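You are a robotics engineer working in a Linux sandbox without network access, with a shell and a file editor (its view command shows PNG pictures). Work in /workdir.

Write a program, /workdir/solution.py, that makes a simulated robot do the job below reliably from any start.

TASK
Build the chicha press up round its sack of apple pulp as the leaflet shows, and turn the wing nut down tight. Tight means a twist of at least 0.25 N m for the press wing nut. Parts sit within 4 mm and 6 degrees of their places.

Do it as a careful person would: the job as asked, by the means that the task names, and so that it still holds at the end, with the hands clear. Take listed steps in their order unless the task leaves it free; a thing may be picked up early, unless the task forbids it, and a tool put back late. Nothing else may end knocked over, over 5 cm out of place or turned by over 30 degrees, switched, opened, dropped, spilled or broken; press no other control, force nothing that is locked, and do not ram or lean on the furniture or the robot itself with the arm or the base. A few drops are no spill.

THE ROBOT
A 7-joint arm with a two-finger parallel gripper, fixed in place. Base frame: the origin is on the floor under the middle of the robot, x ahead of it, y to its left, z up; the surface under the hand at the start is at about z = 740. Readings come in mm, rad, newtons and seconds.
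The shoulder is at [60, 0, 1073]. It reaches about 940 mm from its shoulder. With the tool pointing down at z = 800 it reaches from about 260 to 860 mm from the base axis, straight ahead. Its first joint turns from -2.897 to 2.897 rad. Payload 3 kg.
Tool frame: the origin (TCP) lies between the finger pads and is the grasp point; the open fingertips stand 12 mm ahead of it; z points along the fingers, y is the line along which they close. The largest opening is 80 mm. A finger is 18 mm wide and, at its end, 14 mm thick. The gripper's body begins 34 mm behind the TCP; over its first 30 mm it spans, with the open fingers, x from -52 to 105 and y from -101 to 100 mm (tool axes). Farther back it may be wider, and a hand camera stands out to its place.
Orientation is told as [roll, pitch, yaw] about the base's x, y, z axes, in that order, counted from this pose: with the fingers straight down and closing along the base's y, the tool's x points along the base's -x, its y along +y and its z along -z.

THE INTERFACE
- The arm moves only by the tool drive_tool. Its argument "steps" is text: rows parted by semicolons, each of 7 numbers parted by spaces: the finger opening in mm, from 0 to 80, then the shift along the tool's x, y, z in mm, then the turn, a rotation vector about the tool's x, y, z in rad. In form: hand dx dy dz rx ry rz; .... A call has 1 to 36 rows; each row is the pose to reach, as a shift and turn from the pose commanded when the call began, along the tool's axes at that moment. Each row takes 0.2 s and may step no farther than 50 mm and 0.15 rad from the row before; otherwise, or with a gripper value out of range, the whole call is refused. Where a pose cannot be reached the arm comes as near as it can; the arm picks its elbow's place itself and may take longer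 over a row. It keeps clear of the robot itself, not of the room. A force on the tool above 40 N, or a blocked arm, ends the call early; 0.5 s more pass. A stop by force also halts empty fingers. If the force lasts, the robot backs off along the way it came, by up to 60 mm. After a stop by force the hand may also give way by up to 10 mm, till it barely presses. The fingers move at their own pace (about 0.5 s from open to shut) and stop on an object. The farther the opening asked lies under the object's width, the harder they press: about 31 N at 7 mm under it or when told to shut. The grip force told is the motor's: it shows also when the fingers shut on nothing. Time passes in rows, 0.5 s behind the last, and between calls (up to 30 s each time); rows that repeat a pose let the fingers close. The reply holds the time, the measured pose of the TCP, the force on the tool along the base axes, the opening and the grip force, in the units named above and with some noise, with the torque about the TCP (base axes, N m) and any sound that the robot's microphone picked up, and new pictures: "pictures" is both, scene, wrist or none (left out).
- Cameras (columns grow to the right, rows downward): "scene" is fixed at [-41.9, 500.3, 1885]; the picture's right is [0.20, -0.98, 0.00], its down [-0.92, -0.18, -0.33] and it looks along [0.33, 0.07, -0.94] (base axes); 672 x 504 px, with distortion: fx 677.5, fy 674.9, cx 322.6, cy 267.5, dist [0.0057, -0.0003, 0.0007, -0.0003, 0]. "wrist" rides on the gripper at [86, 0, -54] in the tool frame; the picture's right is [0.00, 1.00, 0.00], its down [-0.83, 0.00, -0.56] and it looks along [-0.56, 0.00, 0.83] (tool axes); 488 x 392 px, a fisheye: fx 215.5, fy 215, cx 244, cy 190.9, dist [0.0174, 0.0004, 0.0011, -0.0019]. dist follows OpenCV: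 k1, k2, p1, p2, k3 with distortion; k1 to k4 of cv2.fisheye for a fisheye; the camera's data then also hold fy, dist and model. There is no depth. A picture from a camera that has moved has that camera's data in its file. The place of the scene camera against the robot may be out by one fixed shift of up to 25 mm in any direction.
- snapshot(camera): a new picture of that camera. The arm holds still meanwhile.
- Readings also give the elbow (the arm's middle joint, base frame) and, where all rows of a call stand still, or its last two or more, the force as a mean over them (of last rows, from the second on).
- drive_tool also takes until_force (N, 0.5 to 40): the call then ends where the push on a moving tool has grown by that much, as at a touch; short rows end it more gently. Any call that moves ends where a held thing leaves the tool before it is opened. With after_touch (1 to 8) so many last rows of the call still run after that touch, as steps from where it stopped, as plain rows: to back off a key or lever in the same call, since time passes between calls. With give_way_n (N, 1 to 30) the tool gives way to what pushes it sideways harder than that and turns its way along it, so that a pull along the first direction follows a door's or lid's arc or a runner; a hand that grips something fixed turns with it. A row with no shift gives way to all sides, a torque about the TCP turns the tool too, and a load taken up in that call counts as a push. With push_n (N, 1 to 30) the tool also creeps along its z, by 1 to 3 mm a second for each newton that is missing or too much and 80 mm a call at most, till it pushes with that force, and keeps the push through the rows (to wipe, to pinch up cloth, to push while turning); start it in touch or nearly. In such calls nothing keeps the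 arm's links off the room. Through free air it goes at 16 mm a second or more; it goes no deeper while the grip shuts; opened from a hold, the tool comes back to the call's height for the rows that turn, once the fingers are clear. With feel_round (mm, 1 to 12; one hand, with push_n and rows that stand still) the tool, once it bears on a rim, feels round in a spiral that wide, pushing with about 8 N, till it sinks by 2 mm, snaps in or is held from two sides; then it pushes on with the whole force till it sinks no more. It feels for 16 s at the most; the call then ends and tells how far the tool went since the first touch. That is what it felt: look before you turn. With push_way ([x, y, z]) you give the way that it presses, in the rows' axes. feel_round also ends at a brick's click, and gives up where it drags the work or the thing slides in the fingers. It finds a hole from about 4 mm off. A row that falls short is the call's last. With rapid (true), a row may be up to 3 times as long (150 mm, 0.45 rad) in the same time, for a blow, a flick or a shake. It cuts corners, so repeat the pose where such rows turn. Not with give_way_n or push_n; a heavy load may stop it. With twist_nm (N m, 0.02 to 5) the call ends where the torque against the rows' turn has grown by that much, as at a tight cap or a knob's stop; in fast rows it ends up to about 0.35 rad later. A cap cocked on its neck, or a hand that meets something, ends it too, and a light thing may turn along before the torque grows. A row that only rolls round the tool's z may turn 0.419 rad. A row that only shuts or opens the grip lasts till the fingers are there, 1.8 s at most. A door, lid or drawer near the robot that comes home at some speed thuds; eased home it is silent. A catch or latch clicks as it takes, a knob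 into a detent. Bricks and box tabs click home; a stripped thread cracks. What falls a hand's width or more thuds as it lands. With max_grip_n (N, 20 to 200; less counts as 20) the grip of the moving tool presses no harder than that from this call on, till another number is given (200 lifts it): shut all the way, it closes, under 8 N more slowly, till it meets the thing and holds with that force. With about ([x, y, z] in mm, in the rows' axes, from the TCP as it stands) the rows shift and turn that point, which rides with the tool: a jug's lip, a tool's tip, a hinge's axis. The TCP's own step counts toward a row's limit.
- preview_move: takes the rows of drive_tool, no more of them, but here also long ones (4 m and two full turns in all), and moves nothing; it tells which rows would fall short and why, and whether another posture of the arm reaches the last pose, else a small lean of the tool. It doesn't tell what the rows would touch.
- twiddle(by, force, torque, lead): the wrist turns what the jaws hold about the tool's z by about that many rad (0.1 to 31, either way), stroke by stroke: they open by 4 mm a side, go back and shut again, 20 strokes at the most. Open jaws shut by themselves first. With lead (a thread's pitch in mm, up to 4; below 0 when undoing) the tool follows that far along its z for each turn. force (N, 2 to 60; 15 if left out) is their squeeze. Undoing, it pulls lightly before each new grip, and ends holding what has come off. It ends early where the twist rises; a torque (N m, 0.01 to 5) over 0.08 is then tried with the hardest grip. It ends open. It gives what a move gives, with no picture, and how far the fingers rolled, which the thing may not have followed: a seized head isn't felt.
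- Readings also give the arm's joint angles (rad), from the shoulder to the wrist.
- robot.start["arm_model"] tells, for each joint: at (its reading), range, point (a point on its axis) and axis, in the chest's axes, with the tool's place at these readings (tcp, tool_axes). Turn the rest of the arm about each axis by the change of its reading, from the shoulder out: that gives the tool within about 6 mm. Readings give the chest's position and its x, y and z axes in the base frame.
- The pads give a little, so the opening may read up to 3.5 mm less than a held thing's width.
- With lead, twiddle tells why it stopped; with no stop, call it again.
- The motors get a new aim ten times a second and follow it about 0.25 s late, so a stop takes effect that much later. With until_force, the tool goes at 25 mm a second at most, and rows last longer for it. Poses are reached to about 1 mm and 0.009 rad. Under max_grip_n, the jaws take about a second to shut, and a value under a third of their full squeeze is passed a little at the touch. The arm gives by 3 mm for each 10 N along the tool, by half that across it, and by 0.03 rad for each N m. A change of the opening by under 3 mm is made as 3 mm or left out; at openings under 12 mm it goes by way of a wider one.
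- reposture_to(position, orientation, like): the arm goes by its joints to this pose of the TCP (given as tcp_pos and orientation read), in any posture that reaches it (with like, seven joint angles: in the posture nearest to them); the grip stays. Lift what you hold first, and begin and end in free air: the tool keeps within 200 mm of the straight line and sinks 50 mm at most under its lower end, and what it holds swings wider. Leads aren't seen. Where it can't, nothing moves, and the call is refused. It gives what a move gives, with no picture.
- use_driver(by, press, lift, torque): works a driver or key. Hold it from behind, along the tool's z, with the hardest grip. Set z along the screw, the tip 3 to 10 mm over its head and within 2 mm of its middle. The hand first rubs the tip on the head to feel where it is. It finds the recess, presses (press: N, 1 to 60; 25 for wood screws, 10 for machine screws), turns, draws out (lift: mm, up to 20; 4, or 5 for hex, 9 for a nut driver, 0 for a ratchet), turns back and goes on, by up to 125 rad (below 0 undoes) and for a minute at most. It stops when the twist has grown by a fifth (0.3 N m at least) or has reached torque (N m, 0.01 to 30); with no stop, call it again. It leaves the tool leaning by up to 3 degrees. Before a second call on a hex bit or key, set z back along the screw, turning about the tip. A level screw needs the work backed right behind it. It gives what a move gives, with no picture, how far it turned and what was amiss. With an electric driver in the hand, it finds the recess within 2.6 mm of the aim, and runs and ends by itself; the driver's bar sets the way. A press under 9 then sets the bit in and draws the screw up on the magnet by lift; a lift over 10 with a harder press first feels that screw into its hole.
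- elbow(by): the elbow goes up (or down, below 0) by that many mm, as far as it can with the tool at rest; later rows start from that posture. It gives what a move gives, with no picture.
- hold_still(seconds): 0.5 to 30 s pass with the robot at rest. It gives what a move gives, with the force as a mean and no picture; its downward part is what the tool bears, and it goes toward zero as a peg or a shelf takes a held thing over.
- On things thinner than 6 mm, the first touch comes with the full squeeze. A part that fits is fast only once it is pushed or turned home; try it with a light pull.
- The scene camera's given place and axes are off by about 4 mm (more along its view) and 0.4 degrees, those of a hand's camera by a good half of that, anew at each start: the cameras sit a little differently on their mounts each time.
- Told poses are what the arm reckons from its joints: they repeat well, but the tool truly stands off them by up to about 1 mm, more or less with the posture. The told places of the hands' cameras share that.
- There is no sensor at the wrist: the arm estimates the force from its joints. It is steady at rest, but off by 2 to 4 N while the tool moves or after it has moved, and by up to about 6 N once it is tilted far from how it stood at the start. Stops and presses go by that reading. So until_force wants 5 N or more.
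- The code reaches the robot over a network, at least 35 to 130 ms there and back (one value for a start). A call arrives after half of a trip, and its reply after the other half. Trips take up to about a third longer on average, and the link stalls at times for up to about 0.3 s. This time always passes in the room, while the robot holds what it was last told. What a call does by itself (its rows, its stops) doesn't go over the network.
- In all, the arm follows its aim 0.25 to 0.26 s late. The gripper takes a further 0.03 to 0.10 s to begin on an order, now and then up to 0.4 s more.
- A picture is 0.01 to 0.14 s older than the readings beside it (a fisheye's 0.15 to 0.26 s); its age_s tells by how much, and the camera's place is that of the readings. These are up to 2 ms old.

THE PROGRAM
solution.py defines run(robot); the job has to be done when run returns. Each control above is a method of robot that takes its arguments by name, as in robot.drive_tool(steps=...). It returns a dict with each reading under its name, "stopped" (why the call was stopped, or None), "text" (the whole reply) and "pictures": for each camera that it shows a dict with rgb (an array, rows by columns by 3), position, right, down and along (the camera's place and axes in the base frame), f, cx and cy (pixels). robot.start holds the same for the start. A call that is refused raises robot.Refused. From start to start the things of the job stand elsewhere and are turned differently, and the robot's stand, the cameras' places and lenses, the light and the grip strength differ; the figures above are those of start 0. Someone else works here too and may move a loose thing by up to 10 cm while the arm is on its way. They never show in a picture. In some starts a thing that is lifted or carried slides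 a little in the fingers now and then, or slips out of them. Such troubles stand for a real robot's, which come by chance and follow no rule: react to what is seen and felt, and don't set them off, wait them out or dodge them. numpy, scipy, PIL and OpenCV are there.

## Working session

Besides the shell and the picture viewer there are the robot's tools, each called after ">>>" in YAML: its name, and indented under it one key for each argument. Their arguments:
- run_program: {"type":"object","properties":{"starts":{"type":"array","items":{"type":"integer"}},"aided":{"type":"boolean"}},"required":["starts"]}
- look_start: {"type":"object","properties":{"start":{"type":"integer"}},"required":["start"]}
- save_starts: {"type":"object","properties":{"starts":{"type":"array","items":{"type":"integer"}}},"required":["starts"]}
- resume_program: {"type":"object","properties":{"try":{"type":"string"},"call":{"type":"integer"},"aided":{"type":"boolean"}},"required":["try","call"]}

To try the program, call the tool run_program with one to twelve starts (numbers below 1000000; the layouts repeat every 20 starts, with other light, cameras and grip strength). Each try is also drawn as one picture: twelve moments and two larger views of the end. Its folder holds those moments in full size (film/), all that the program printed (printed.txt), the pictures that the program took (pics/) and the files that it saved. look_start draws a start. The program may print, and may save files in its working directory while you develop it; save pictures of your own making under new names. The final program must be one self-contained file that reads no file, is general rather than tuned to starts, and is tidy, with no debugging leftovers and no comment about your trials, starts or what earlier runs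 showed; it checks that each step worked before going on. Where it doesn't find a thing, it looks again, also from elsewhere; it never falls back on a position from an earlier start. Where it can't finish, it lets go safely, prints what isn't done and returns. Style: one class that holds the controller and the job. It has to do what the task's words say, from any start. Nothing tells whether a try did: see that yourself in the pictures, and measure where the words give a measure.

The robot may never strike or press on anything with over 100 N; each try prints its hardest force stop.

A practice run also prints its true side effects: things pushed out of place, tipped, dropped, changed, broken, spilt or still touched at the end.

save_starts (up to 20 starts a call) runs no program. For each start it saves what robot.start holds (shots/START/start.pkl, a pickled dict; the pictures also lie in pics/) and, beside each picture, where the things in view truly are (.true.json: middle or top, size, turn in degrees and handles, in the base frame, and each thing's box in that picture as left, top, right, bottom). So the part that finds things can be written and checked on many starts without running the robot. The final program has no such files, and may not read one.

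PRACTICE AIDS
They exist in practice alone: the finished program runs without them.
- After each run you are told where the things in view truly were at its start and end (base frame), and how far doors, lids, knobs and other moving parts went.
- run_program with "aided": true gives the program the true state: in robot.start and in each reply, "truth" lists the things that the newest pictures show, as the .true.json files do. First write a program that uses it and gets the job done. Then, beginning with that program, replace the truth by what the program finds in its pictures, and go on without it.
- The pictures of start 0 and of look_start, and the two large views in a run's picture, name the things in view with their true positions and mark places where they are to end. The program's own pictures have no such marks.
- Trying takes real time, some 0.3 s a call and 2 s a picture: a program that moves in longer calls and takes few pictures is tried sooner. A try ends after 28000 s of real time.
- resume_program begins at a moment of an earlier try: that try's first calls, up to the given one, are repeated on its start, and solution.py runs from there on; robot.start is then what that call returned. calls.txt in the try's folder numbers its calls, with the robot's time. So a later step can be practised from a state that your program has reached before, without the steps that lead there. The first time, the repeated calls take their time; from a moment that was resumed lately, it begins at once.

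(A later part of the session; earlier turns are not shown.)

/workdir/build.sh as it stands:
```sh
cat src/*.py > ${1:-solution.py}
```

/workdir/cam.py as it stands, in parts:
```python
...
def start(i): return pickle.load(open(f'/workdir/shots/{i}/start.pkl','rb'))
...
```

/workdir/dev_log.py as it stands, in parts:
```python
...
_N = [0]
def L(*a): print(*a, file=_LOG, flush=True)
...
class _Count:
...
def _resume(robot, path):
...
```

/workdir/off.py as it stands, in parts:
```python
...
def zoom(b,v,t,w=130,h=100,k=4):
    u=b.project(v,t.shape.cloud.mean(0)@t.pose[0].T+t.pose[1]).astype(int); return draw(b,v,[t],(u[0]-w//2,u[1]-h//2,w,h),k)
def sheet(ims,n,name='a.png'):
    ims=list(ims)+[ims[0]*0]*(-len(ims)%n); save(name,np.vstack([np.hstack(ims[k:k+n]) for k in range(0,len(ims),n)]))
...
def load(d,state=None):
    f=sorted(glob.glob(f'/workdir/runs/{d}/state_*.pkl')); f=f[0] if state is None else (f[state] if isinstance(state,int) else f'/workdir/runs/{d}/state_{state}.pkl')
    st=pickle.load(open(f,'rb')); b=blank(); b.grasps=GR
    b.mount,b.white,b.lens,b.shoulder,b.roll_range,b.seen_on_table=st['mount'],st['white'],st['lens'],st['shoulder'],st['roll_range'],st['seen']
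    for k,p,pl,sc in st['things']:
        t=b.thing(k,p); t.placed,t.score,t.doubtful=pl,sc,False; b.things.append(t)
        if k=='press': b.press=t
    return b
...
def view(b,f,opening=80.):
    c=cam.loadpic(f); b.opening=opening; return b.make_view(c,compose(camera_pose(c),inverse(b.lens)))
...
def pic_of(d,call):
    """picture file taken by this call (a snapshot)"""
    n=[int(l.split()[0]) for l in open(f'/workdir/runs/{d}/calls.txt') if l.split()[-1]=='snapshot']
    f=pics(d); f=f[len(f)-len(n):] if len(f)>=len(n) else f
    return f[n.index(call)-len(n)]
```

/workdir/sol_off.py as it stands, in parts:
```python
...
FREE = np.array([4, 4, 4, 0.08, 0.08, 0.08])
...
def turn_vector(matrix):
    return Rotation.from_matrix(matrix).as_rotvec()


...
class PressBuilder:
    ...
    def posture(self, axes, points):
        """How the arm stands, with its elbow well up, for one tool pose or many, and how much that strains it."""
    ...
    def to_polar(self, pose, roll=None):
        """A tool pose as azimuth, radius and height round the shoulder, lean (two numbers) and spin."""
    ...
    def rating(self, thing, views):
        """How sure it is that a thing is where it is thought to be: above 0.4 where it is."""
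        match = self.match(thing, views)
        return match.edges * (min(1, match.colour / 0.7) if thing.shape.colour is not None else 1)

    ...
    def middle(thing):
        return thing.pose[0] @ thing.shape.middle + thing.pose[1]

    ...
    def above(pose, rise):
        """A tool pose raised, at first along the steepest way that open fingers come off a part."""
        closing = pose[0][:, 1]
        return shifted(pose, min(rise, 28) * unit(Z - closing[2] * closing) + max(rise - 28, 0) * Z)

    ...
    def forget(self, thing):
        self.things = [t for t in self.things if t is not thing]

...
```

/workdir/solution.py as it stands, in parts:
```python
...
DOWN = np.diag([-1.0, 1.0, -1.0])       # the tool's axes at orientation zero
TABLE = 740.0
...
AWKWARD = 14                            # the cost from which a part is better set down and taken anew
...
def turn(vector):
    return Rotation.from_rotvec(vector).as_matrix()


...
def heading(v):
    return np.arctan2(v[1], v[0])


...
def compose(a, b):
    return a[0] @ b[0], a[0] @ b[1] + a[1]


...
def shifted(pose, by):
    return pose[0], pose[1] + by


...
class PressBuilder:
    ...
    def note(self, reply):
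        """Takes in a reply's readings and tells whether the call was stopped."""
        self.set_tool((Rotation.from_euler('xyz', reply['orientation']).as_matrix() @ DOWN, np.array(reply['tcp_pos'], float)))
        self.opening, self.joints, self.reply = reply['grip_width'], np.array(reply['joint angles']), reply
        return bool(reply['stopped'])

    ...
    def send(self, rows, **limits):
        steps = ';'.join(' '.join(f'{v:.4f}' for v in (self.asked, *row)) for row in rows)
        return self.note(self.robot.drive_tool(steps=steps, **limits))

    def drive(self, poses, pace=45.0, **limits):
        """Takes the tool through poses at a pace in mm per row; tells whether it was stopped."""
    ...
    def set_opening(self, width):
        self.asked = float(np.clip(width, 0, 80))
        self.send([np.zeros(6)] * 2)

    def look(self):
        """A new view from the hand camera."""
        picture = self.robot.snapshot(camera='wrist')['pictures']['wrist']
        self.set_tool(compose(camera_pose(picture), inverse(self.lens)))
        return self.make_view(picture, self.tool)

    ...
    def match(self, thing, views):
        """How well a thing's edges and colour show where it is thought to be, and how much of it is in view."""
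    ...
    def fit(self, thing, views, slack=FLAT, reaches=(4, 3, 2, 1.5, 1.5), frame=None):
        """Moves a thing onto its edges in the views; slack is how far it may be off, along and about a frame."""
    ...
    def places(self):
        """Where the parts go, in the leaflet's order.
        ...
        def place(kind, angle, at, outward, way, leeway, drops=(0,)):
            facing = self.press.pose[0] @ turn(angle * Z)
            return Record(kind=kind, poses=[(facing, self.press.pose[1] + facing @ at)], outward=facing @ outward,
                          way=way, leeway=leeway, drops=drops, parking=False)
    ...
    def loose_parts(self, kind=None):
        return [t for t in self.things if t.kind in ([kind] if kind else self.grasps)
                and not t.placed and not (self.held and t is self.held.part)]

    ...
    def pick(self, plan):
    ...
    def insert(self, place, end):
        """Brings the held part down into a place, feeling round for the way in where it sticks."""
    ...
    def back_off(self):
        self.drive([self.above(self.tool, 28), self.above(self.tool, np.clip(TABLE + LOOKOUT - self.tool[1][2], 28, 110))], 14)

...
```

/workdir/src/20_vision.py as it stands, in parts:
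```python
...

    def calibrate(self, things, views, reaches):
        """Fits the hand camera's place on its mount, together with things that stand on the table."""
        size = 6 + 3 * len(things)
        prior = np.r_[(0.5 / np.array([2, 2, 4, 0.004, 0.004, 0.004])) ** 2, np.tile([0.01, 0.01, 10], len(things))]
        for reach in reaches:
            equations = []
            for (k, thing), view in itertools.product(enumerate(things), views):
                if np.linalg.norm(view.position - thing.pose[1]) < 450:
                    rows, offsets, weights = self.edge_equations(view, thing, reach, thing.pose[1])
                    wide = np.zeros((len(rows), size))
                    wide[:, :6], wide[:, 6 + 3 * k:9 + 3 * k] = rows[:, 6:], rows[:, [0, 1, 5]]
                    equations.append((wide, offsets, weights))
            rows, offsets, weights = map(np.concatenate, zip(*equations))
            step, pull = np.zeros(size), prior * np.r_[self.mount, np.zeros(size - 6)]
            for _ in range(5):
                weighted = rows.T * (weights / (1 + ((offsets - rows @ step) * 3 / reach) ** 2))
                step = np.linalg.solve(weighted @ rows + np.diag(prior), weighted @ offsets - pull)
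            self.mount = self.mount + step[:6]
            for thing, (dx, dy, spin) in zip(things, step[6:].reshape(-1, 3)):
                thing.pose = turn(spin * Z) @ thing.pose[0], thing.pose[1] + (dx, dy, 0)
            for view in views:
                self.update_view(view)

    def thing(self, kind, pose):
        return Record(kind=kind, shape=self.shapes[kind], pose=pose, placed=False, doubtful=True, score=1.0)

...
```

View /workdir/v/a.png

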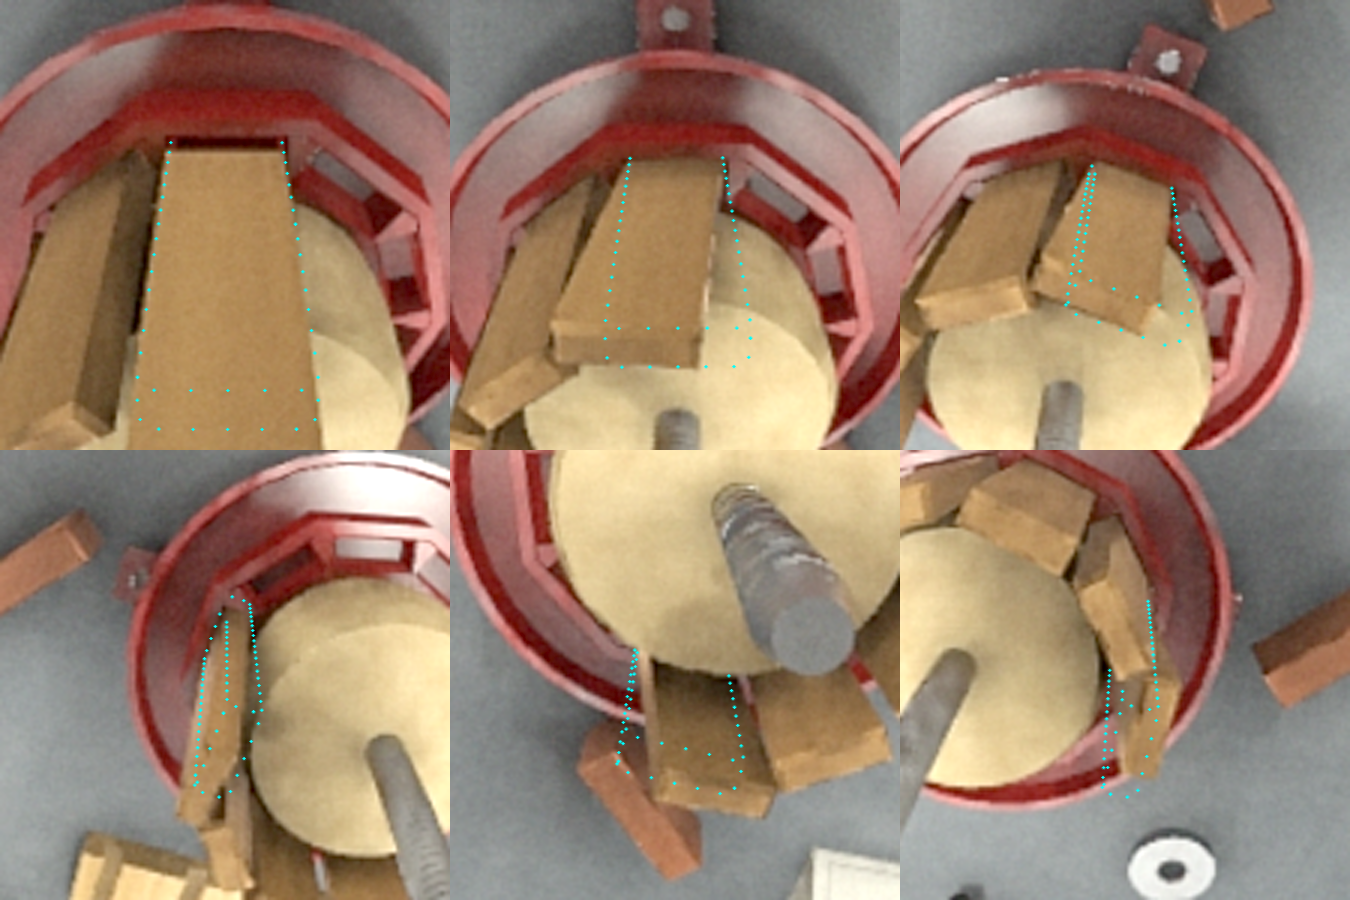

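```bash
cd /workdir
cat > dev_nut.py <<'E'

def _nut(self, place):
    plan = self.plan(self.loose_parts('nut')[0], place, AWKWARD)
    self.pick(plan)
    nut = plan.part
    axis = self.press.pose[1]
    spindle = axis + 219.5 * Z
    place.way = [(0, 19)]; place.leeway = 4
    az = heading(spindle - self.shoulder)
    axes = turn((az + 2.4) * Z) @ DOWN @ self.held.pose[0]
    end = Record(part=(turn(heading(axes[:, 0]) * Z), spindle), drop=0)
    self.insert(place, end)
    def show(tag):
        r = self.reply
        L('  nut', tag, 'call', _N[0], 'tool', self.tool[1], 'spin %.3f' % heading(-self.tool[0][:, 0]), 'F', r['contact_force'], 'T', r['wrist_torque'], 'w', self.opening, str(r['stopped'])[:90], [l for l in r['text'].split('\n') if 'sound' in l])
    show('touch')
    def spun(pose, angle, sink=0.0):
        return [compose((turn(-share * angle * Z), axis - share * sink * Z), shifted(pose, -axis)) for share in np.arange(1, 9) / 8]
    self.drive(spun(self.tool, np.pi), push_n=6, twist_nm=0.4); show('turn')
    z = self.tool[1][2]
    self.drive([shifted(self.tool, 5 * Z)] * 2, 2); show('pull')
    self.held = None
    for n in range(24):
        self.set_opening(50); show('open')
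        if n % 3 == 0:
            self.drive([shifted(self.tool, 40 * Z)]); v = self.look()
            nut.pose = turn(heading(self.tool[0][:, 0]) * Z), np.r_[axis[:2], z - 14.5]
            self.fit(nut, [v], np.array([0, 0, 4, 0, 0, .2]), (5, 3, 2, 1.5)); L('   seen', nut.pose[1][2] - TABLE, heading(nut.pose[0][:, 0]), self.match(nut, [v]).edges)
        up = self.tool[0], np.r_[axis[:2], z + 24]
        grip = turn((az + 2.4) * Z) @ DOWN, np.r_[axis[:2], z]
        self.drive([up, *spun(up, -np.pi)])
        self.drive([grip] * 2, 6, until_force=7); show('down')
        self.set_opening(0); show('shut')
        z0 = self.tool[1][2]
        st = self.drive(spun(self.tool, np.pi, 1.2), twist_nm=0.3); show('turned %.1f' % (self.tool[1][2] - z0))
        z += self.tool[1][2] - z0
        if st:
            L(self.reply['text'][:900]); break
    for k in range(30):
        self.note(self.robot.hold_still(seconds=0.5)); show('still')
        if abs(self.reply['wrist_torque'][2]) > 2.2 or self.joints[6] > 1.9: break
        self.send([np.r_[0, 0, 0, 0, 0, 0.03]])
    self.set_opening(50); show('open'); self.note(self.robot.hold_still(seconds=0.5)); show('still'); self.back_off(); self.look()

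def run(robot):
    try:
        b = _resume(_Count(robot), '/workdir/runs/017_start17/state_0334.pkl')
        _nut(b, b.places()[-1])
    except Exception:
        L(_tb.format_exc())
E
bash build.sh && cat dev_log.py dev_nut.py >> solution.py && python3 -c "import solution" && rm -f log.txt
```

```text
(no output)
```

>>> resume_program:
  try: "017_start17"
  call: 334
  aided: true

```text
start 17: the program ran to its end; ended at 1039 s after 177 calls; force stops 0; side effects: none; picture: runs/018_start17/film.png
truly, at the start (base frame, mm): oak stave middle [614.0, 589.0, 797.0], turned 133.0 degrees; oak stave middle [713.0, 433.0, 797.0], turned -136.0 degrees; oak stave middle [453.0, 132.0, 797.0], turned -133.0 degrees; oak stave middle [422.0, 244.0, 797.0], turned -12.0 degrees; oak stave middle [670.0, 595.0, 797.0], turned 113.0 degrees; oak stave middle [719.0, 323.0, 797.0], turned 76.0 degrees; oak stave middle [475.0, 328.0, 797.0], turned -74.0 degrees; oak stave middle [708.0, 532.0, 797.0], turned -31.0 degrees; oak stave middle [371.0, 480.0, 797.0], turned 67.0 degrees; oak stave middle [733.0, 256.0, 797.0], turned -11.0 degrees; iron hoop middle [682.0, -218.0, 749.0], turned 20.0 degrees; half plate middle [432.0, 16.0, 755.0], turned 21.0 degrees; press block middle [704.0, 134.0, 762.0], turned 127.0 degrees; half plate middle [381.0, -256.0, 755.0], turned 118.0 degrees; press block middle [740.0, -40.0, 762.0], turned -40.0 degrees; thrust washer middle [377.0, 177.0, 746.0], turned -37.0 degrees
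truly, at the end (base frame, mm): oak stave middle [561.0, 160.0, 847.0], turned 161.0 degrees; oak stave middle [530.0, 257.0, 848.0], turned -126.0 degrees; oak stave middle [599.0, 280.0, 848.0], turned -18.0 degrees; oak stave middle [644.0, 220.0, 847.0], turned 90.0 degrees; oak stave middle [599.0, 159.0, 847.0], turned -162.0 degrees; oak stave middle [632.0, 182.0, 847.0], turned 54.0 degrees; oak stave middle [561.0, 280.0, 848.0], turned -162.0 degrees; oak stave middle [529.0, 183.0, 847.0], turned -54.0 degrees; oak stave middle [516.0, 220.0, 847.0], turned -90.0 degrees; oak stave middle [631.0, 257.0, 848.0], turned 126.0 degrees; iron hoop middle [580.0, 217.0, 899.0], turned 60.0 degrees; half plate middle [552.0, 220.0, 880.0], turned 90.0 degrees; press block middle [579.0, 241.0, 911.0], turned 90.0 degrees; half plate middle [608.0, 220.0, 880.0], turned -90.0 degrees; press block middle [580.0, 199.0, 911.0], turned -89.0 degrees; thrust washer middle [581.0, 220.0, 940.0], turned 46.0 degrees
```

```bash
cd /workdir; cut -c1-220 runs/018_start17/log.txt | tail -125
```

```text
   track [-0.   2.8  0. ] [-0.  -0.  -0.3] rate 0.67  true []
   track [-0.1  0.1  0. ] [0.  0.  0.3] rate 0.70  true []
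   settle 1 [-0.4  0.5  0.4] [ 0.  -0.2  0.3] [-0.2 -0.1 -0. ]
   hold [ 0.7  0.2 -1.1] [-0.3 -0.8 -0.2] rate 0.75 call 344  true []
   held at 35.9 joints [-0.1  0.3 -0.3  2.4  0.2  0.5 -2.2]
   hold [ 0.1  0.  -0.1] [ 0.1 -0.2  0.1] rate 0.56 call 346  true []
   settle 1 [ 1.6  0.7 -0.8] [ 0.4 -0.2 -0.7] [-0.1 -0.2  0.2]
     call 348 drive_tool stopped in row 7: the force on the tool changed by as much as was aske [] F [0.6, -0.5, -2.9]
   hold [ 0.1 -0.1  0. ] [0.2 0.3 0. ] rate 0.69 call 350  true []
   settle 2 [0.8 0.1 0.1] [-0.7  0.3 -0.4] [0.2 0.2 0.2]
     call 353 drive_tool stopped in row 6: the force on the tool changed by as much as was aske [] F [0.5, -0.7, -1.4]
  nut touch call 353 tool [578.1 220.8 974.3] spin 2.806 F [0.5, -0.7, -1.4] T [-0.09, 0.23, 0.0] w 35.9 stopped in row 6: the force on the tool changed by as much as was asked; the commanded pos []
  nut turn call 355 tool [581.4 219.7 973.2] spin -0.334 F [-4.8, 0.4, 3.9] T [-0.3, 0.11, 0.13] w 35.9 None []
  nut pull call 356 tool [581.4 219.7 973.3] spin -0.334 F [-3.1, 1.7, -6.9] T [-0.26, -0.01, 0.09] w 35.9 None []
   open 50 at [581.4 219.7 973.3] F [-3.1, 1.7, -6.9] call 356
  nut open call 357 tool [581.4 219.7 973.3] spin -0.334 F [0.1, 0.6, -0.3] T [-0.21, 0.1, 0.01] w 49.9 None []
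   seen 218.2802174939984 2.8223163538435383 0.665698326512746
  nut down call 362 tool [580.2 220.3 973.2] spin 2.797 F [0.8, -0.5, 0.7] T [0.01, 0.11, -0.05] w 49.9 None []
  nut shut call 363 tool [580.1 220.2 973.2] spin 2.797 F [1.1, -0.4, 0.5] T [0.0, 0.05, -0.03] w 35.9 None []
  nut turned -1.3 call 365 tool [579.6 220.4 971.9] spin -0.340 F [-5.2, -1.4, 2.0] T [-0.03, -0.03, -0.09] w 35.9 None []
   open 50 at [579.6 220.4 971.9] F [-5.2, -1.4, 2.0] call 365
  nut open call 366 tool [579.6 220.5 971.9] spin -0.340 F [0.3, -0.6, 1.4] T [-0.04, 0.03, -0.1] w 49.9 None []
  nut down call 369 tool [579.9 219.6 972.3] spin 2.798 F [0.8, 0.3, 0.5] T [-0.15, 0.32, 0.08] w 49.9 None []
  nut shut call 370 tool [580.  220.1 972.4] spin 2.799 F [1.4, 1.3, 1.1] T [-0.14, 0.38, 0.04] w 35.9 None []
  nut turned -1.1 call 372 tool [579.6 220.4 971.3] spin -0.349 F [-2.3, -2.4, 4.1] T [0.0, 0.17, -0.1] w 35.9 None []
   open 50 at [579.6 220.4 971.3] F [-2.3, -2.4, 4.1] call 372
  nut open call 373 tool [579.5 220.3 971.3] spin -0.349 F [1.0, -0.6, 0.4] T [0.0, 0.22, -0.09] w 49.9 None []
  nut down call 376 tool [579.6 220.  970.9] spin 2.799 F [0.3, -0.8, 0.4] T [-0.02, 0.09, -0.15] w 49.9 None []
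  nut shut call 377 tool [579.4 220.2 971.2] spin 2.799 F [1.8, -0.9, 1.2] T [-0.09, 0.29, -0.08] w 35.9 None []
  nut turned -1.1 call 379 tool [580.  220.1 970.1] spin -0.344 F [-4.5, -4.4, 2.8] T [-0.06, 0.28, -0.05] w 35.9 None []
   open 50 at [580.  220.1 970.1] F [-4.5, -4.4, 2.8] call 379
  nut open call 380 tool [580.  220.1 970.1] spin -0.345 F [0.9, -0.9, -0.1] T [-0.07, 0.23, -0.02] w 49.9 None []
   seen 217.36895879435144 2.7942620765367856 0.6383541295951333
  nut down call 385 tool [580.1 220.4 969.6] spin 2.794 F [1.2, -1.0, 1.8] T [-0.01, 0.2, 0.02] w 49.9 None []
  nut shut call 386 tool [580.  220.2 969.7] spin 2.801 F [1.0, -0.8, 1.0] T [-0.02, 0.09, 0.06] w 35.9 None []
  nut turned -1.1 call 388 tool [579.4 220.3 968.6] spin -0.342 F [-1.7, -2.3, 3.9] T [-0.11, 0.33, -0.05] w 35.9 None []
   open 50 at [579.4 220.3 968.6] F [-1.7, -2.3, 3.9] call 388
  nut open call 389 tool [579.4 220.2 968.6] spin -0.341 F [1.5, -0.6, 1.2] T [-0.13, 0.26, -0.04] w 49.9 None []
  nut down call 392 tool [579.6 220.7 968.9] spin 2.796 F [0.7, -0.7, -0.6] T [-0.01, 0.14, -0.05] w 49.9 None []
  nut shut call 393 tool [579.5 220.3 968.9] spin 2.796 F [-0.4, -0.6, 0.4] T [-0.08, 0.02, -0.05] w 35.9 None []
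  nut turned -1.1 call 395 tool [580.1 219.8 967.8] spin -0.348 F [-4.2, -2.3, 4.8] T [-0.47, 0.04, -0.07] w 35.9 None []
   open 50 at [580.1 219.8 967.8] F [-4.2, -2.3, 4.8] call 395
  nut open call 396 tool [580.1 219.8 967.8] spin -0.349 F [0.8, 0.4, 1.1] T [-0.25, 0.21, -0.13] w 49.9 None []
  nut down call 399 tool [579.9 220.4 967.8] spin 2.798 F [0.6, -1.0, 1.8] T [-0.04, 0.15, -0.06] w 49.9 None []
  nut shut call 400 tool [579.9 220.3 967.7] spin 2.798 F [1.5, -0.6, 1.4] T [-0.01, 0.14, -0.05] w 35.9 None []
  nut turned -0.8 call 402 tool [579.6 220.1 966.9] spin -0.337 F [-3.1, -2.8, 4.6] T [-0.08, 0.11, -0.09] w 35.9 None []
   open 50 at [579.6 220.1 966.9] F [-3.1, -2.8, 4.6] call 402
  nut open call 403 tool [579.6 220.1 966.8] spin -0.337 F [0.7, -0.6, 1.4] T [-0.06, 0.11, -0.09] w 49.9 None []
   seen 212.40732021867382 2.826738444581796 0.6443515319228871
  nut down call 408 tool [579.9 220.5 966.6] spin 2.796 F [0.0, -0.7, 2.4] T [-0.03, 0.18, 0.02] w 49.9 None []
  nut shut call 409 tool [579.8 220.3 966.6] spin 2.796 F [0.1, -0.6, 2.4] T [-0.01, 0.13, 0.02] w 35.9 None []
  nut turned -1.0 call 411 tool [579.7 220.  965.6] spin -0.349 F [-3.3, -0.9, 1.9] T [-0.09, 0.2, -0.13] w 35.9 None []
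   open 50 at [579.7 220.  965.6] F [-3.3, -0.9, 1.9] call 411
  nut open call 412 tool [579.7 220.  965.6] spin -0.349 F [1.1, -0.5, 0.9] T [-0.11, 0.22, -0.12] w 49.9 None []
  nut down call 415 tool [579.3 220.1 966. ] spin 2.799 F [0.5, -0.8, 0.7] T [-0.02, 0.1, 0.03] w 49.9 None []
  nut shut call 416 tool [579.3 220.5 966.2] spin 2.798 F [-1.1, 1.3, 3.3] T [-0.16, 0.2, -0.15] w 35.9 None []
  nut turned -1.1 call 418 tool [580.1 220.1 965.1] spin -0.342 F [-4.7, 0.2, 4.0] T [-0.1, 0.2, -0.02] w 35.9 None []
   open 50 at [580.1 220.1 965.1] F [-4.7, 0.2, 4.0] call 418
  nut open call 419 tool [580.1 220.  965. ] spin -0.342 F [0.8, -0.4, 0.4] T [-0.09, 0.21, -0.06] w 49.9 None []
  nut down call 422 tool [579.7 220.3 964.4] spin 2.798 F [1.2, -0.2, 0.9] T [-0.13, 0.24, 0.04] w 49.9 None []
  nut shut call 423 tool [579.7 220.3 964.4] spin 2.796 F [2.1, 0.2, 0.7] T [-0.1, 0.33, 0.0] w 35.9 None []
  nut turned -1.0 call 425 tool [579.7 220.  963.4] spin -0.347 F [-2.4, -2.1, 2.0] T [-0.14, 0.42, 0.02] w 35.9 None []
   open 50 at [579.7 220.  963.4] F [-2.4, -2.1, 2.0] call 425
  nut open call 426 tool [579.6 220.  963.3] spin -0.347 F [-0.2, -0.7, 1.0] T [-0.07, 0.12, -0.01] w 49.9 None []
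   seen 208.49902001201485 2.824657006718186 0.6406655042520044
  nut down call 431 tool [579.9 220.9 963. ] spin 2.796 F [0.8, -0.2, 0.1] T [-0.23, 0.15, -0.05] w 49.9 None []
  nut shut call 432 tool [579.7 220.3 962.9] spin 2.798 F [-2.0, -1.5, 0.6] T [-0.47, 0.36, -0.02] w 35.9 None []
  nut turned -0.8 call 434 tool [580.  220.4 962.1] spin -0.346 F [-1.6, -1.3, 0.2] T [-0.38, 0.41, -0.01] w 35.9 None []
   open 50 at [580.  220.4 962.1] F [-1.6, -1.3, 0.2] call 434
  nut open call 435 tool [580.8 220.8 961.4] spin -0.346 F [0.4, 0.3, 0.3] T [-0.26, 0.19, -0.09] w 49.9 None []
  nut down call 438 tool [580.  220.1 962.8] spin 2.803 F [0.7, -0.2, -0.9] T [-0.18, 0.23, -0.15] w 49.9 None []
  nut shut call 439 tool [580.  220.2 963. ] spin 2.803 F [0.5, 0.0, 0.4] T [-0.56, 0.39, -0.12] w 35.9 None []
  nut turned -1.0 call 441 tool [579.5 220.4 962. ] spin -0.340 F [-5.0, -4.4, 1.3] T [-0.03, 0.01, -0.04] w 35.9 None []
   open 50 at [579.5 220.4 962. ] F [-5.0, -4.4, 1.3] call 441
  nut open call 442 tool [579.5 220.4 962. ] spin -0.339 F [-0.3, -1.1, 1.3] T [0.02, 0.1, -0.09] w 49.9 None []
  nut down call 445 tool [579.9 220.  961.4] spin 2.801 F [0.5, -0.6, 1.2] T [-0.02, 0.14, 0.02] w 49.9 None []
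  nut shut call 446 tool [579.9 220.2 961.5] spin 2.801 F [1.4, -0.4, 0.9] T [0.18, 0.03, 0.06] w 35.9 None []
     call 447 drive_tool stopped in row 7: the torque grew by the amount asked; the commanded p [] F [1.3, 0.7, -0.2]
  nut turned -0.1 call 447 tool [579.7 220.2 961.4] spin 2.309 F [1.3, 0.7, -0.2] T [0.22, 0.13, -0.11] w 35.9 stopped in row 7: the torque grew by the amount asked; the commanded pose is now the measu []
time: 978.9
tcp_pos: [579.7, 220.2, 961.4]
orientation: [0.0, 0.005, 2.309]
contact_force: [1.3, 0.7, -0.2]
wrist_torque: [0.22, 0.13, -0.11]
grip_width: 35.9
grip_force: 31.2
joint angles: [0.649, 0.188, -0.251, 2.136, 0.058, 0.824, -1.948]
elbow: [181.9, 67.2, 1367.8]
joints allow a turn about the tool's z of: [4.538, -1.745]
chest position: [0.1, 0.1, 1072.9]
chest axes: [[1.0, 0.0, 0.0], [0.0, 1.0, 0.0], [0.0, 0.0, 1.0]]
stopped in row 7: the torque grew by the amount asked; the commanded pose is now the measured one
  nut still call 448 tool [579.7 220.2 961.4] spin 2.313 F [0.9, 0.2, -0.2] T [0.08, 0.21, -0.12] w 35.9 None []
  nut still call 450 tool [579.7 220.3 961.4] spin 2.293 F [-0.6, -0.9, 2.0] T [-0.24, 0.34, -0.06] w 35.9 None []
  nut still call 452 tool [579.6 220.3 961.4] spin 2.262 F [-0.8, -1.5, 1.8] T [-0.28, 0.31, -0.11] w 35.7 None []
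  nut still call 454 tool [579.5 220.6 961.6] spin 2.236 F [0.9, -0.2, 0.1] T [0.43, -0.01, 0.22] w 35.5 None []
  nut still call 456 tool [579.6 220.5 961.6] spin 2.206 F [-2.1, 0.2, 0.6] T [0.46, -0.22, 0.11] w 35.4 None []
  nut still call 458 tool [579.9 220.1 961.6] spin 2.167 F [1.2, 0.0, 0.9] T [-0.4, 0.38, -0.06] w 35.2 None []
  nut still call 460 tool [579.7 220.5 961.6] spin 2.140 F [-1.0, 0.0, 0.3] T [0.1, 0.06, 0.09] w 34.9 None []
  nut still call 462 tool [579.4 221.  961.6] spin 2.105 F [-2.3, 0.7, 1.4] T [-0.04, 0.16, -0.23] w 34.6 None []
  nut still call 464 tool [579.  221.5 961.5] spin 2.078 F [-2.8, 1.4, 1.0] T [-0.12, -0.07, -0.32] w 34.4 None []
  nut still call 466 tool [578.9 221.8 961.5] spin 2.045 F [-2.6, 2.1, -1.3] T [0.36, -0.06, -0.27] w 34.0 None []
  nut still call 468 tool [579.2 221.3 961.5] spin 2.014 F [-1.4, 1.7, 0.2] T [0.18, -0.09, -0.24] w 33.6 None []
  nut still call 470 tool [579.5 220.7 961.4] spin 1.981 F [-2.0, 1.3, 0.5] T [-0.25, 0.11, -0.42] w 33.1 None []
  nut still call 472 tool [579.6 220.6 961.4] spin 1.969 F [-1.6, 2.1, -0.4] T [0.21, -0.36, 0.03] w 33.1 None []
  nut still call 474 tool [579.6 220.6 961.4] spin 1.939 F [-1.4, 1.5, 0.6] T [0.1, 0.67, 0.29] w 33.1 None []
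  nut still call 476 tool [579.6 220.6 961.4] spin 1.913 F [-2.1, 1.4, 0.2] T [-0.18, -0.1, 0.08] w 33.1 None []
  nut still call 478 tool [579.6 220.6 961.4] spin 1.880 F [-2.3, 1.7, 0.1] T [-0.16, -0.25, 0.29] w 33.1 None []
  nut still call 480 tool [579.7 220.5 961.4] spin 1.852 F [-2.2, 1.4, -0.9] T [-0.04, -0.22, 0.34] w 33.3 None []
  nut still call 482 tool [579.7 220.4 961.4] spin 1.826 F [0.9, -1.5, -0.1] T [-0.15, -0.17, 0.3] w 33.4 None []
  nut still call 484 tool [579.7 220.4 961.5] spin 1.796 F [1.2, -1.8, 0.0] T [-0.06, -0.19, 0.25] w 33.8 None []
  nut still call 486 tool [579.8 220.2 961.6] spin 1.766 F [0.3, -1.6, 0.0] T [-0.22, -0.34, 0.32] w 33.9 None []
  nut still call 488 tool [579.8 220.  961.6] spin 1.735 F [1.4, -0.6, -0.1] T [-0.23, -0.26, 0.32] w 34.0 None []
  nut still call 490 tool [579.8 220.  961.6] spin 1.705 F [-0.4, -1.6, -1.4] T [-0.16, -0.48, 0.26] w 34.4 None []
  nut still call 492 tool [579.7 220.4 961.6] spin 1.672 F [-0.4, -1.6, 1.2] T [0.09, 0.4, 0.63] w 34.6 None []
  nut still call 494 tool [579.7 220.7 961.6] spin 1.641 F [1.0, -0.1, -0.7] T [-0.18, -0.34, 0.04] w 34.9 None []
  nut still call 496 tool [579.6 220.9 961.6] spin 1.611 F [0.2, 2.0, 0.6] T [0.15, 0.58, 0.45] w 35.1 None []
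  nut still call 498 tool [579.7 220.5 961.6] spin 1.580 F [-0.7, 0.4, 0.6] T [0.18, 0.66, 0.36] w 35.2 None []
  nut still call 500 tool [580.1 220.5 961.5] spin 1.548 F [0.0, -0.9, 1.7] T [0.03, 0.42, 0.4] w 35.4 None []
  nut still call 502 tool [580.1 220.7 961.5] spin 1.522 F [-0.3, 0.5, 0.1] T [-0.22, -0.41, 0.11] w 35.5 None []
  nut still call 504 tool [580.1 220.4 961.5] spin 1.489 F [0.8, -0.3, -0.6] T [-0.09, 0.68, 0.49] w 35.7 None []
  nut still call 506 tool [580.1 220.6 961.5] spin 1.459 F [1.1, -0.8, 0.1] T [0.16, 0.57, 0.25] w 35.9 None []
   open 50 at [580.1 220.5 961.5] F [0.9, -1.1, -0.6] call 507
  nut open call 508 tool [580.1 220.5 961.5] spin 1.419 F [0.4, -0.7, -0.6] T [-0.15, 0.21, -0.13] w 49.8 None []
  nut still call 509 tool [580.1 220.5 961.5] spin 1.419 F [0.3, -0.8, -0.5] T [-0.15, 0.2, -0.13] w 49.8 None []
```

```bash
cd /workdir && export OMP_NUM_THREADS=1 OPENBLAS_NUM_THREADS=1
grep -n -A3 "PICK nut" runs/017_start3/log.txt | cut -c1-200; tail -5 runs/017_start3/calls.txt; grep -h " hold" runs/017_start*/log.txt | python3 -c "
import sys,re,numpy as np
for l in sys.stdin:
    m=re.findall(r'\[([^\]]*)\]',l); a=np.array(m[0].split(),float); r=np.array(m[1].split(),float)
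    if np.linalg.norm(a)>1.9 or np.linalg.norm(r)>2: print(l.strip()[:150])
"; grep -n "posture" runs/017_start3/log.txt | tail -5; python3 - <<'E'
from off import *
print(cam.start(0)['arm_model']['range'])
b=load('017_start3',-1); pl=b.places()[-1]; p=b.plan(b.loose_parts('nut')[0],pl,14)
for r in (0,80):
    q=b.posture(*b.above(p.start.tool,r)); print(q.strain,q.reach,q.joints,b.to_polar(b.above(p.start.tool,r)))
E
```

```text
240:PICK nut [313.7   9.4 754. ]  cost 1.4 w36 open 49 tilt 0/0 drop 0 call 350 t 762.7 cpu 166
241-  !! travel the arm did not get to its goal (None) | call 351
242-  !! pick the arm did not get to its goal (None) | call 351
243-Traceback (most recent call last):
347 760.1 s drive_tool
348 761.3 s drive_tool
349 762.7 s drive_tool
350 762.8 s snapshot
351 767.2 s drive_tool
hold [1.2 0.1 2.4] [ 0.  -0.8 -0.2] rate 0.77 call 153  true [('stave', array([-1.1,  0.6,  1.9]), -126.0, 1)]
hold [-2.8  0.2 -1. ] [ 1.5 -1.1 -1.2] rate 0.86 call 243  true [(' hoop', array([-1.1, -0.6,  0.8]), 134.0, 1)]
hold [-0.2  0.2 -2. ] [-0.6  0.5 -0.3] rate 0.74 call 318  true [('block', array([ 1.6, -2.2, -0.7]), -161.0, 0)]
hold [ 1.5  0.3 -1.4] [-0.1 -0.2  0.1] rate 0.70 call 338  true [('asher', array([ 1.4,  0.1, -1.3]), 13.0, 0)]
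hold [ 1.   0.5 -1.8] [ 0.2 -0.8  0. ] rate 0.74 call 354  true [('g nut', array([ 0.2, -0.9, -2.1]), -92.0, 0)]
hold [0.1 0.2 0.5] [-0.5 -2.   0. ] rate 0.83 call 184  true [('stave', array([-0.1, -1.5, -0.1]), -32.0, 1)]
hold [-1.4  0.3 -1.4] [ 0.5 -1.1 -0. ] rate 0.90 call 222  true [('stave', array([ 0.3, -0.5, -1.7]), 112.0, 1)]
hold [-3.2 -0.1 -1.3] [ 1.9 -0.8 -1.4] rate 0.86 call 240  true [(' hoop', array([-1.6, -0.3,  0.2]), 26.0, 0)]
hold [ 0.7  0.2 -1.9] [ 0.1 -0.2  0. ] rate 0.62 call 327  true [('asher', array([-0.7, -0.3, -2.2]), -38.0, 0)]
hold [1.3 0.1 2.6] [-0.  -0.7  0.2] rate 0.77 call 109  true [('stave', array([ 0.9,  0.2, -1.3]), 90.0, 1)]
hold [0.7 0.1 2.8] [ 0.5 -1.  -0.1] rate 0.77 call 184  true [('stave', array([ 1.4,  0. , -1. ]), 90.0, 0)]
hold [0.7 0.2 2.7] [-0.1 -0.   0.1] rate 0.68 call 281  true [('stave', array([ 1.5, -0. , -1.1]), 90.0, 1)]
hold [-1.8 -0.  -1.5] [-0.1  0.8  0. ] rate 0.72 call 412  true [('stave', array([ 0.7,  0.1, -5.2]), 110.0, 1)]
hold [0.  0.2 3.6] [ 0.1 -0.1  0.1] rate 0.71 call 517  true [('stave', array([-0. ,  0.2, -0.9]), -90.0, 0)]
hold [1.3 0.  2.4] [-0.1 -0.6 -0.1] rate 0.78 call 176  true [('stave', array([-1.3,  0.1,  1.5]), 90.0, 1)]
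hold [-0.6  0.2 -2.2] [0.1 0.1 0.3] rate 0.82 call 206  true [('stave', array([-0.8, -0.9, -2.2]), 2.0, 0)]
hold [-2.6  0.  -1.8] [-2.1 -1.   1.1] rate 0.87 call 245  true [(' hoop', array([ 0.1,  1.3, -0.9]), -84.0, 0)]
hold [-2.4  0.  -0.2] [-0.4  0.4  0.3] rate 0.77 call 303  true [('block', array([-1.4, -0.6, -1. ]), 138.0, 1)]
hold [ 0.8  0.2 -2.2] [-0.4 -0.7  0. ] rate 0.81 call 342  true [('asher', array([-1.5,  1.3, -1.1]), 4.0, 0)]
180:   (posture) [-0.9 -0.1  0.9  0.1 -0.2 -0.1  0.2] 276
186:   (posture) [-1.1  0.1  1.1 -0.  -0.1  0.   0.1] 287
196:   (posture) [-0.9  0.1  0.8  0.  -0.6 -0.   0.5] 296
202:   (posture) [-1.  -0.1  1.   0.   0.3 -0.  -0.2] 304
211:   (posture) [-0.8 -0.1  0.7 -0.   0.2  0.  -0.2] 312
[[-2.86234, 2.86234], [-1.72788, 1.72788], [-2.86234, 2.86234], [0.10472, 3.03687], [-2.86234, 2.86234], [-0.57596, 3.12414], [-3.64774, 2.07694]]
1.4238859798027836 249.21083862908011 [ 0.39  0.3   0.    2.54  1.26 -0.31 -2.04] [  0.04 253.97 756.    -0.    -0.     0.99]
inf 168.66437818030573 [ 0.04 -0.25 -0.    3.17  0.    0.22 -0.99] [  0.04 253.97 836.    -0.    -0.     0.99]
```

View /workdir/runs/017_start3/film.png

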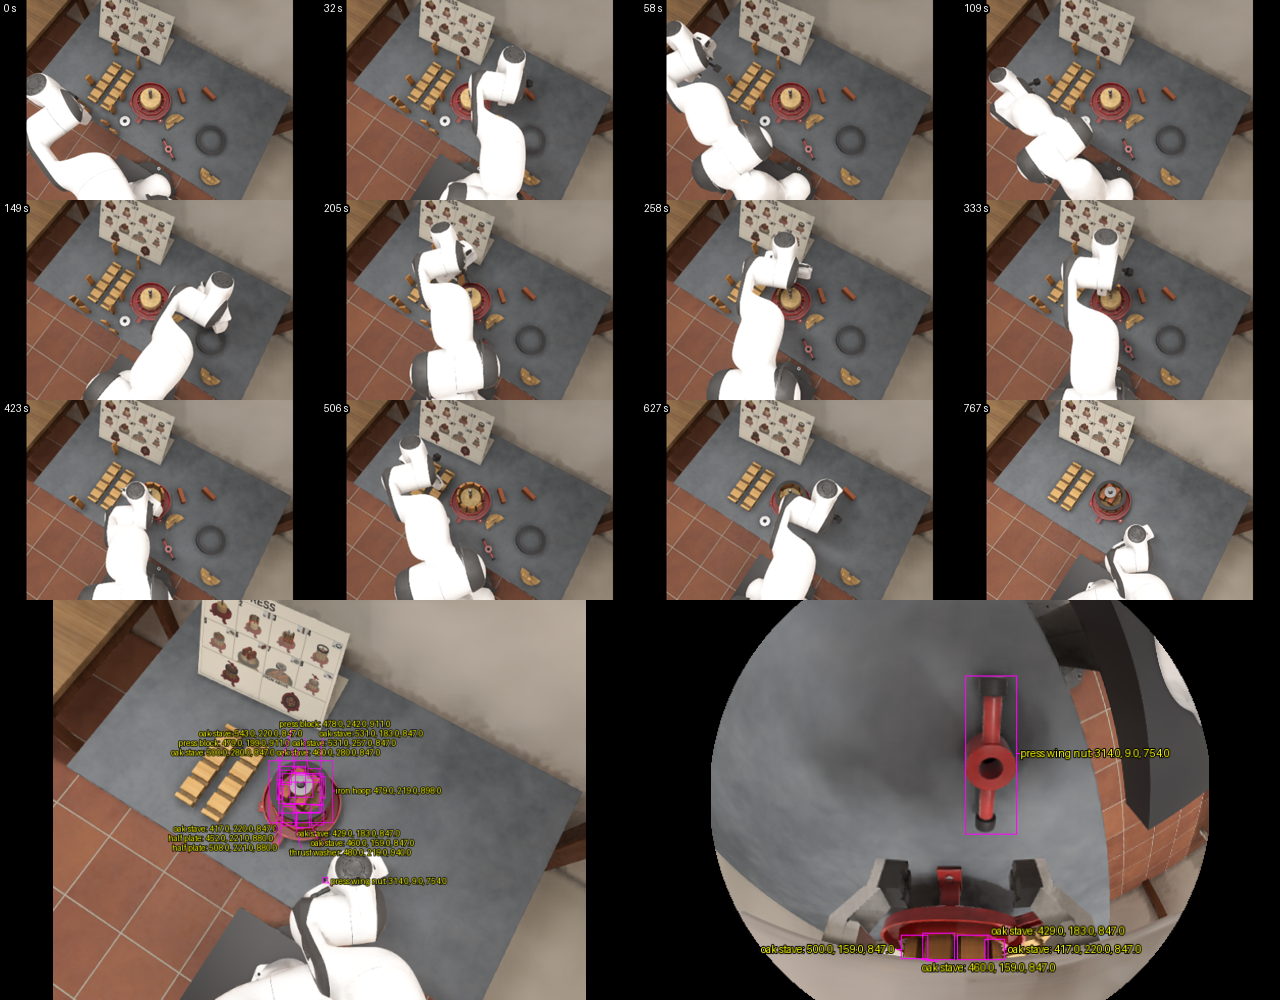

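```bash
cd /workdir && export OMP_NUM_THREADS=1 OPENBLAS_NUM_THREADS=1 && python3 - <<'E'
p='src/20_vision.py'; s=open(p).read()
s=s.replace('''    def calibrate(self''','''    def hunt(self, thing, views, slack, frame=None):
        """Fits a thing that may be far off, starting from many poses about its own, and gives its rating."""
        axes, pivot = frame or (np.eye(3), self.middle(thing))
        first, tries = thing.pose, []
        for k in range(30):
            shift, spin = np.split(np.kron(np.eye(2), axes) @ (self.random.normal(size=6) * slack * min(k, 1)), 2)
            thing.pose = compose((turn(spin), pivot + shift), shifted(first, -pivot))
            self.fit(thing, views, slack, (12, 8, 5, 3, 2, 1.5), frame)
            tries.append((self.rating(thing, views), -k, thing.pose))
        rating, _, thing.pose = max(tries)
        return rating

    def calibrate(self''')
open(p,'w').write(s)
E
cat > t18.py <<'E'
from off import *
b=load('017_start2','0098'); pl=b.places()[3]
old=min(b.loose_parts('stave'),key=lambda t:np.linalg.norm(t.pose[1][:2]-(497,354))); b.forget(old)
x=b.thing('stave',pl.poses[0]); b.things.append(x)
V=[view(b,pic_of('017_start2',n),o) for n,o in ((117,37),(119,80),(121,80),(123,80),(125,80))]
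for vs in (V[:1],V[1:]):
  for k in range(3):
    x.pose=pl.poses[0]; t=time.time(); r=b.hunt(x,vs,FREE); print(r,time.time()-t,x.pose[1]-pl.poses[0][1],np.degrees(turn_vector(x.pose[0]@pl.poses[0][0].T)))
ims=[zoom(b,v,x,150,150,3) for v in V[1:3]]
p=b.plan(x,pl,25); print(p and (p.cost,p.grasp.width,np.degrees(np.arccos(-p.start.tool[0][2,2])),p.end.drop))
b=load('017_start2','0136'); y=[t for t in b.loose_parts() if t.score<.56][0]; print(y.pose)
for n in (128,130,132,134):
    v=view(b,pic_of('017_start2',n),80); ims.append(zoom(b,v,y,150,150,3)); m=b.match(y,[v]); print(m)
sheet(ims,3)
E
python3 t18.py
```

```text
0.7097968806241166 0.55399489402771 [-0.08  6.02  4.85] [-5.01  4.59  1.11]
0.7067633674459837 0.6912429332733154 [0.14 5.59 4.79] [-5.64  4.25  0.69]
0.7063121939429591 0.6450607776641846 [-0.37  6.01  4.79] [-5.05  4.75  0.09]
0.6550748224467298 2.099168062210083 [1.58 4.97 3.89] [-6.23  2.11 -0.72]
0.6565838653583137 1.9639387130737305 [1.37 4.92 3.78] [-6.25  2.63  0.05]
0.6550219776699336 2.041106939315796 [1.57 4.99 3.89] [-6.2   2.13 -0.61]
(np.float64(8.300104231216316), 11, np.float64(53.81126943114051), 0)
(array([[-0.48, -0.08,  0.88],
       [ 0.53,  0.77,  0.36],
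       [-0.7 ,  0.63, -0.32]]), array([632.43, 455.7 , 778.32]))
namespace(edges=np.float64(0.0), colour=np.float64(0.0), amount=np.float64(0.0))
namespace(edges=np.float64(0.5995877463930237), colour=np.float64(0.9939577436143042), amount=np.float64(54.21454439559343))
namespace(edges=np.float64(0.4801144595416388), colour=np.float64(0.9999999622497384), amount=np.float64(54.45560982126792))
namespace(edges=np.float64(0.5375782585632449), colour=np.float64(0.728360868781372), amount=np.float64(53.46155437844746))
```

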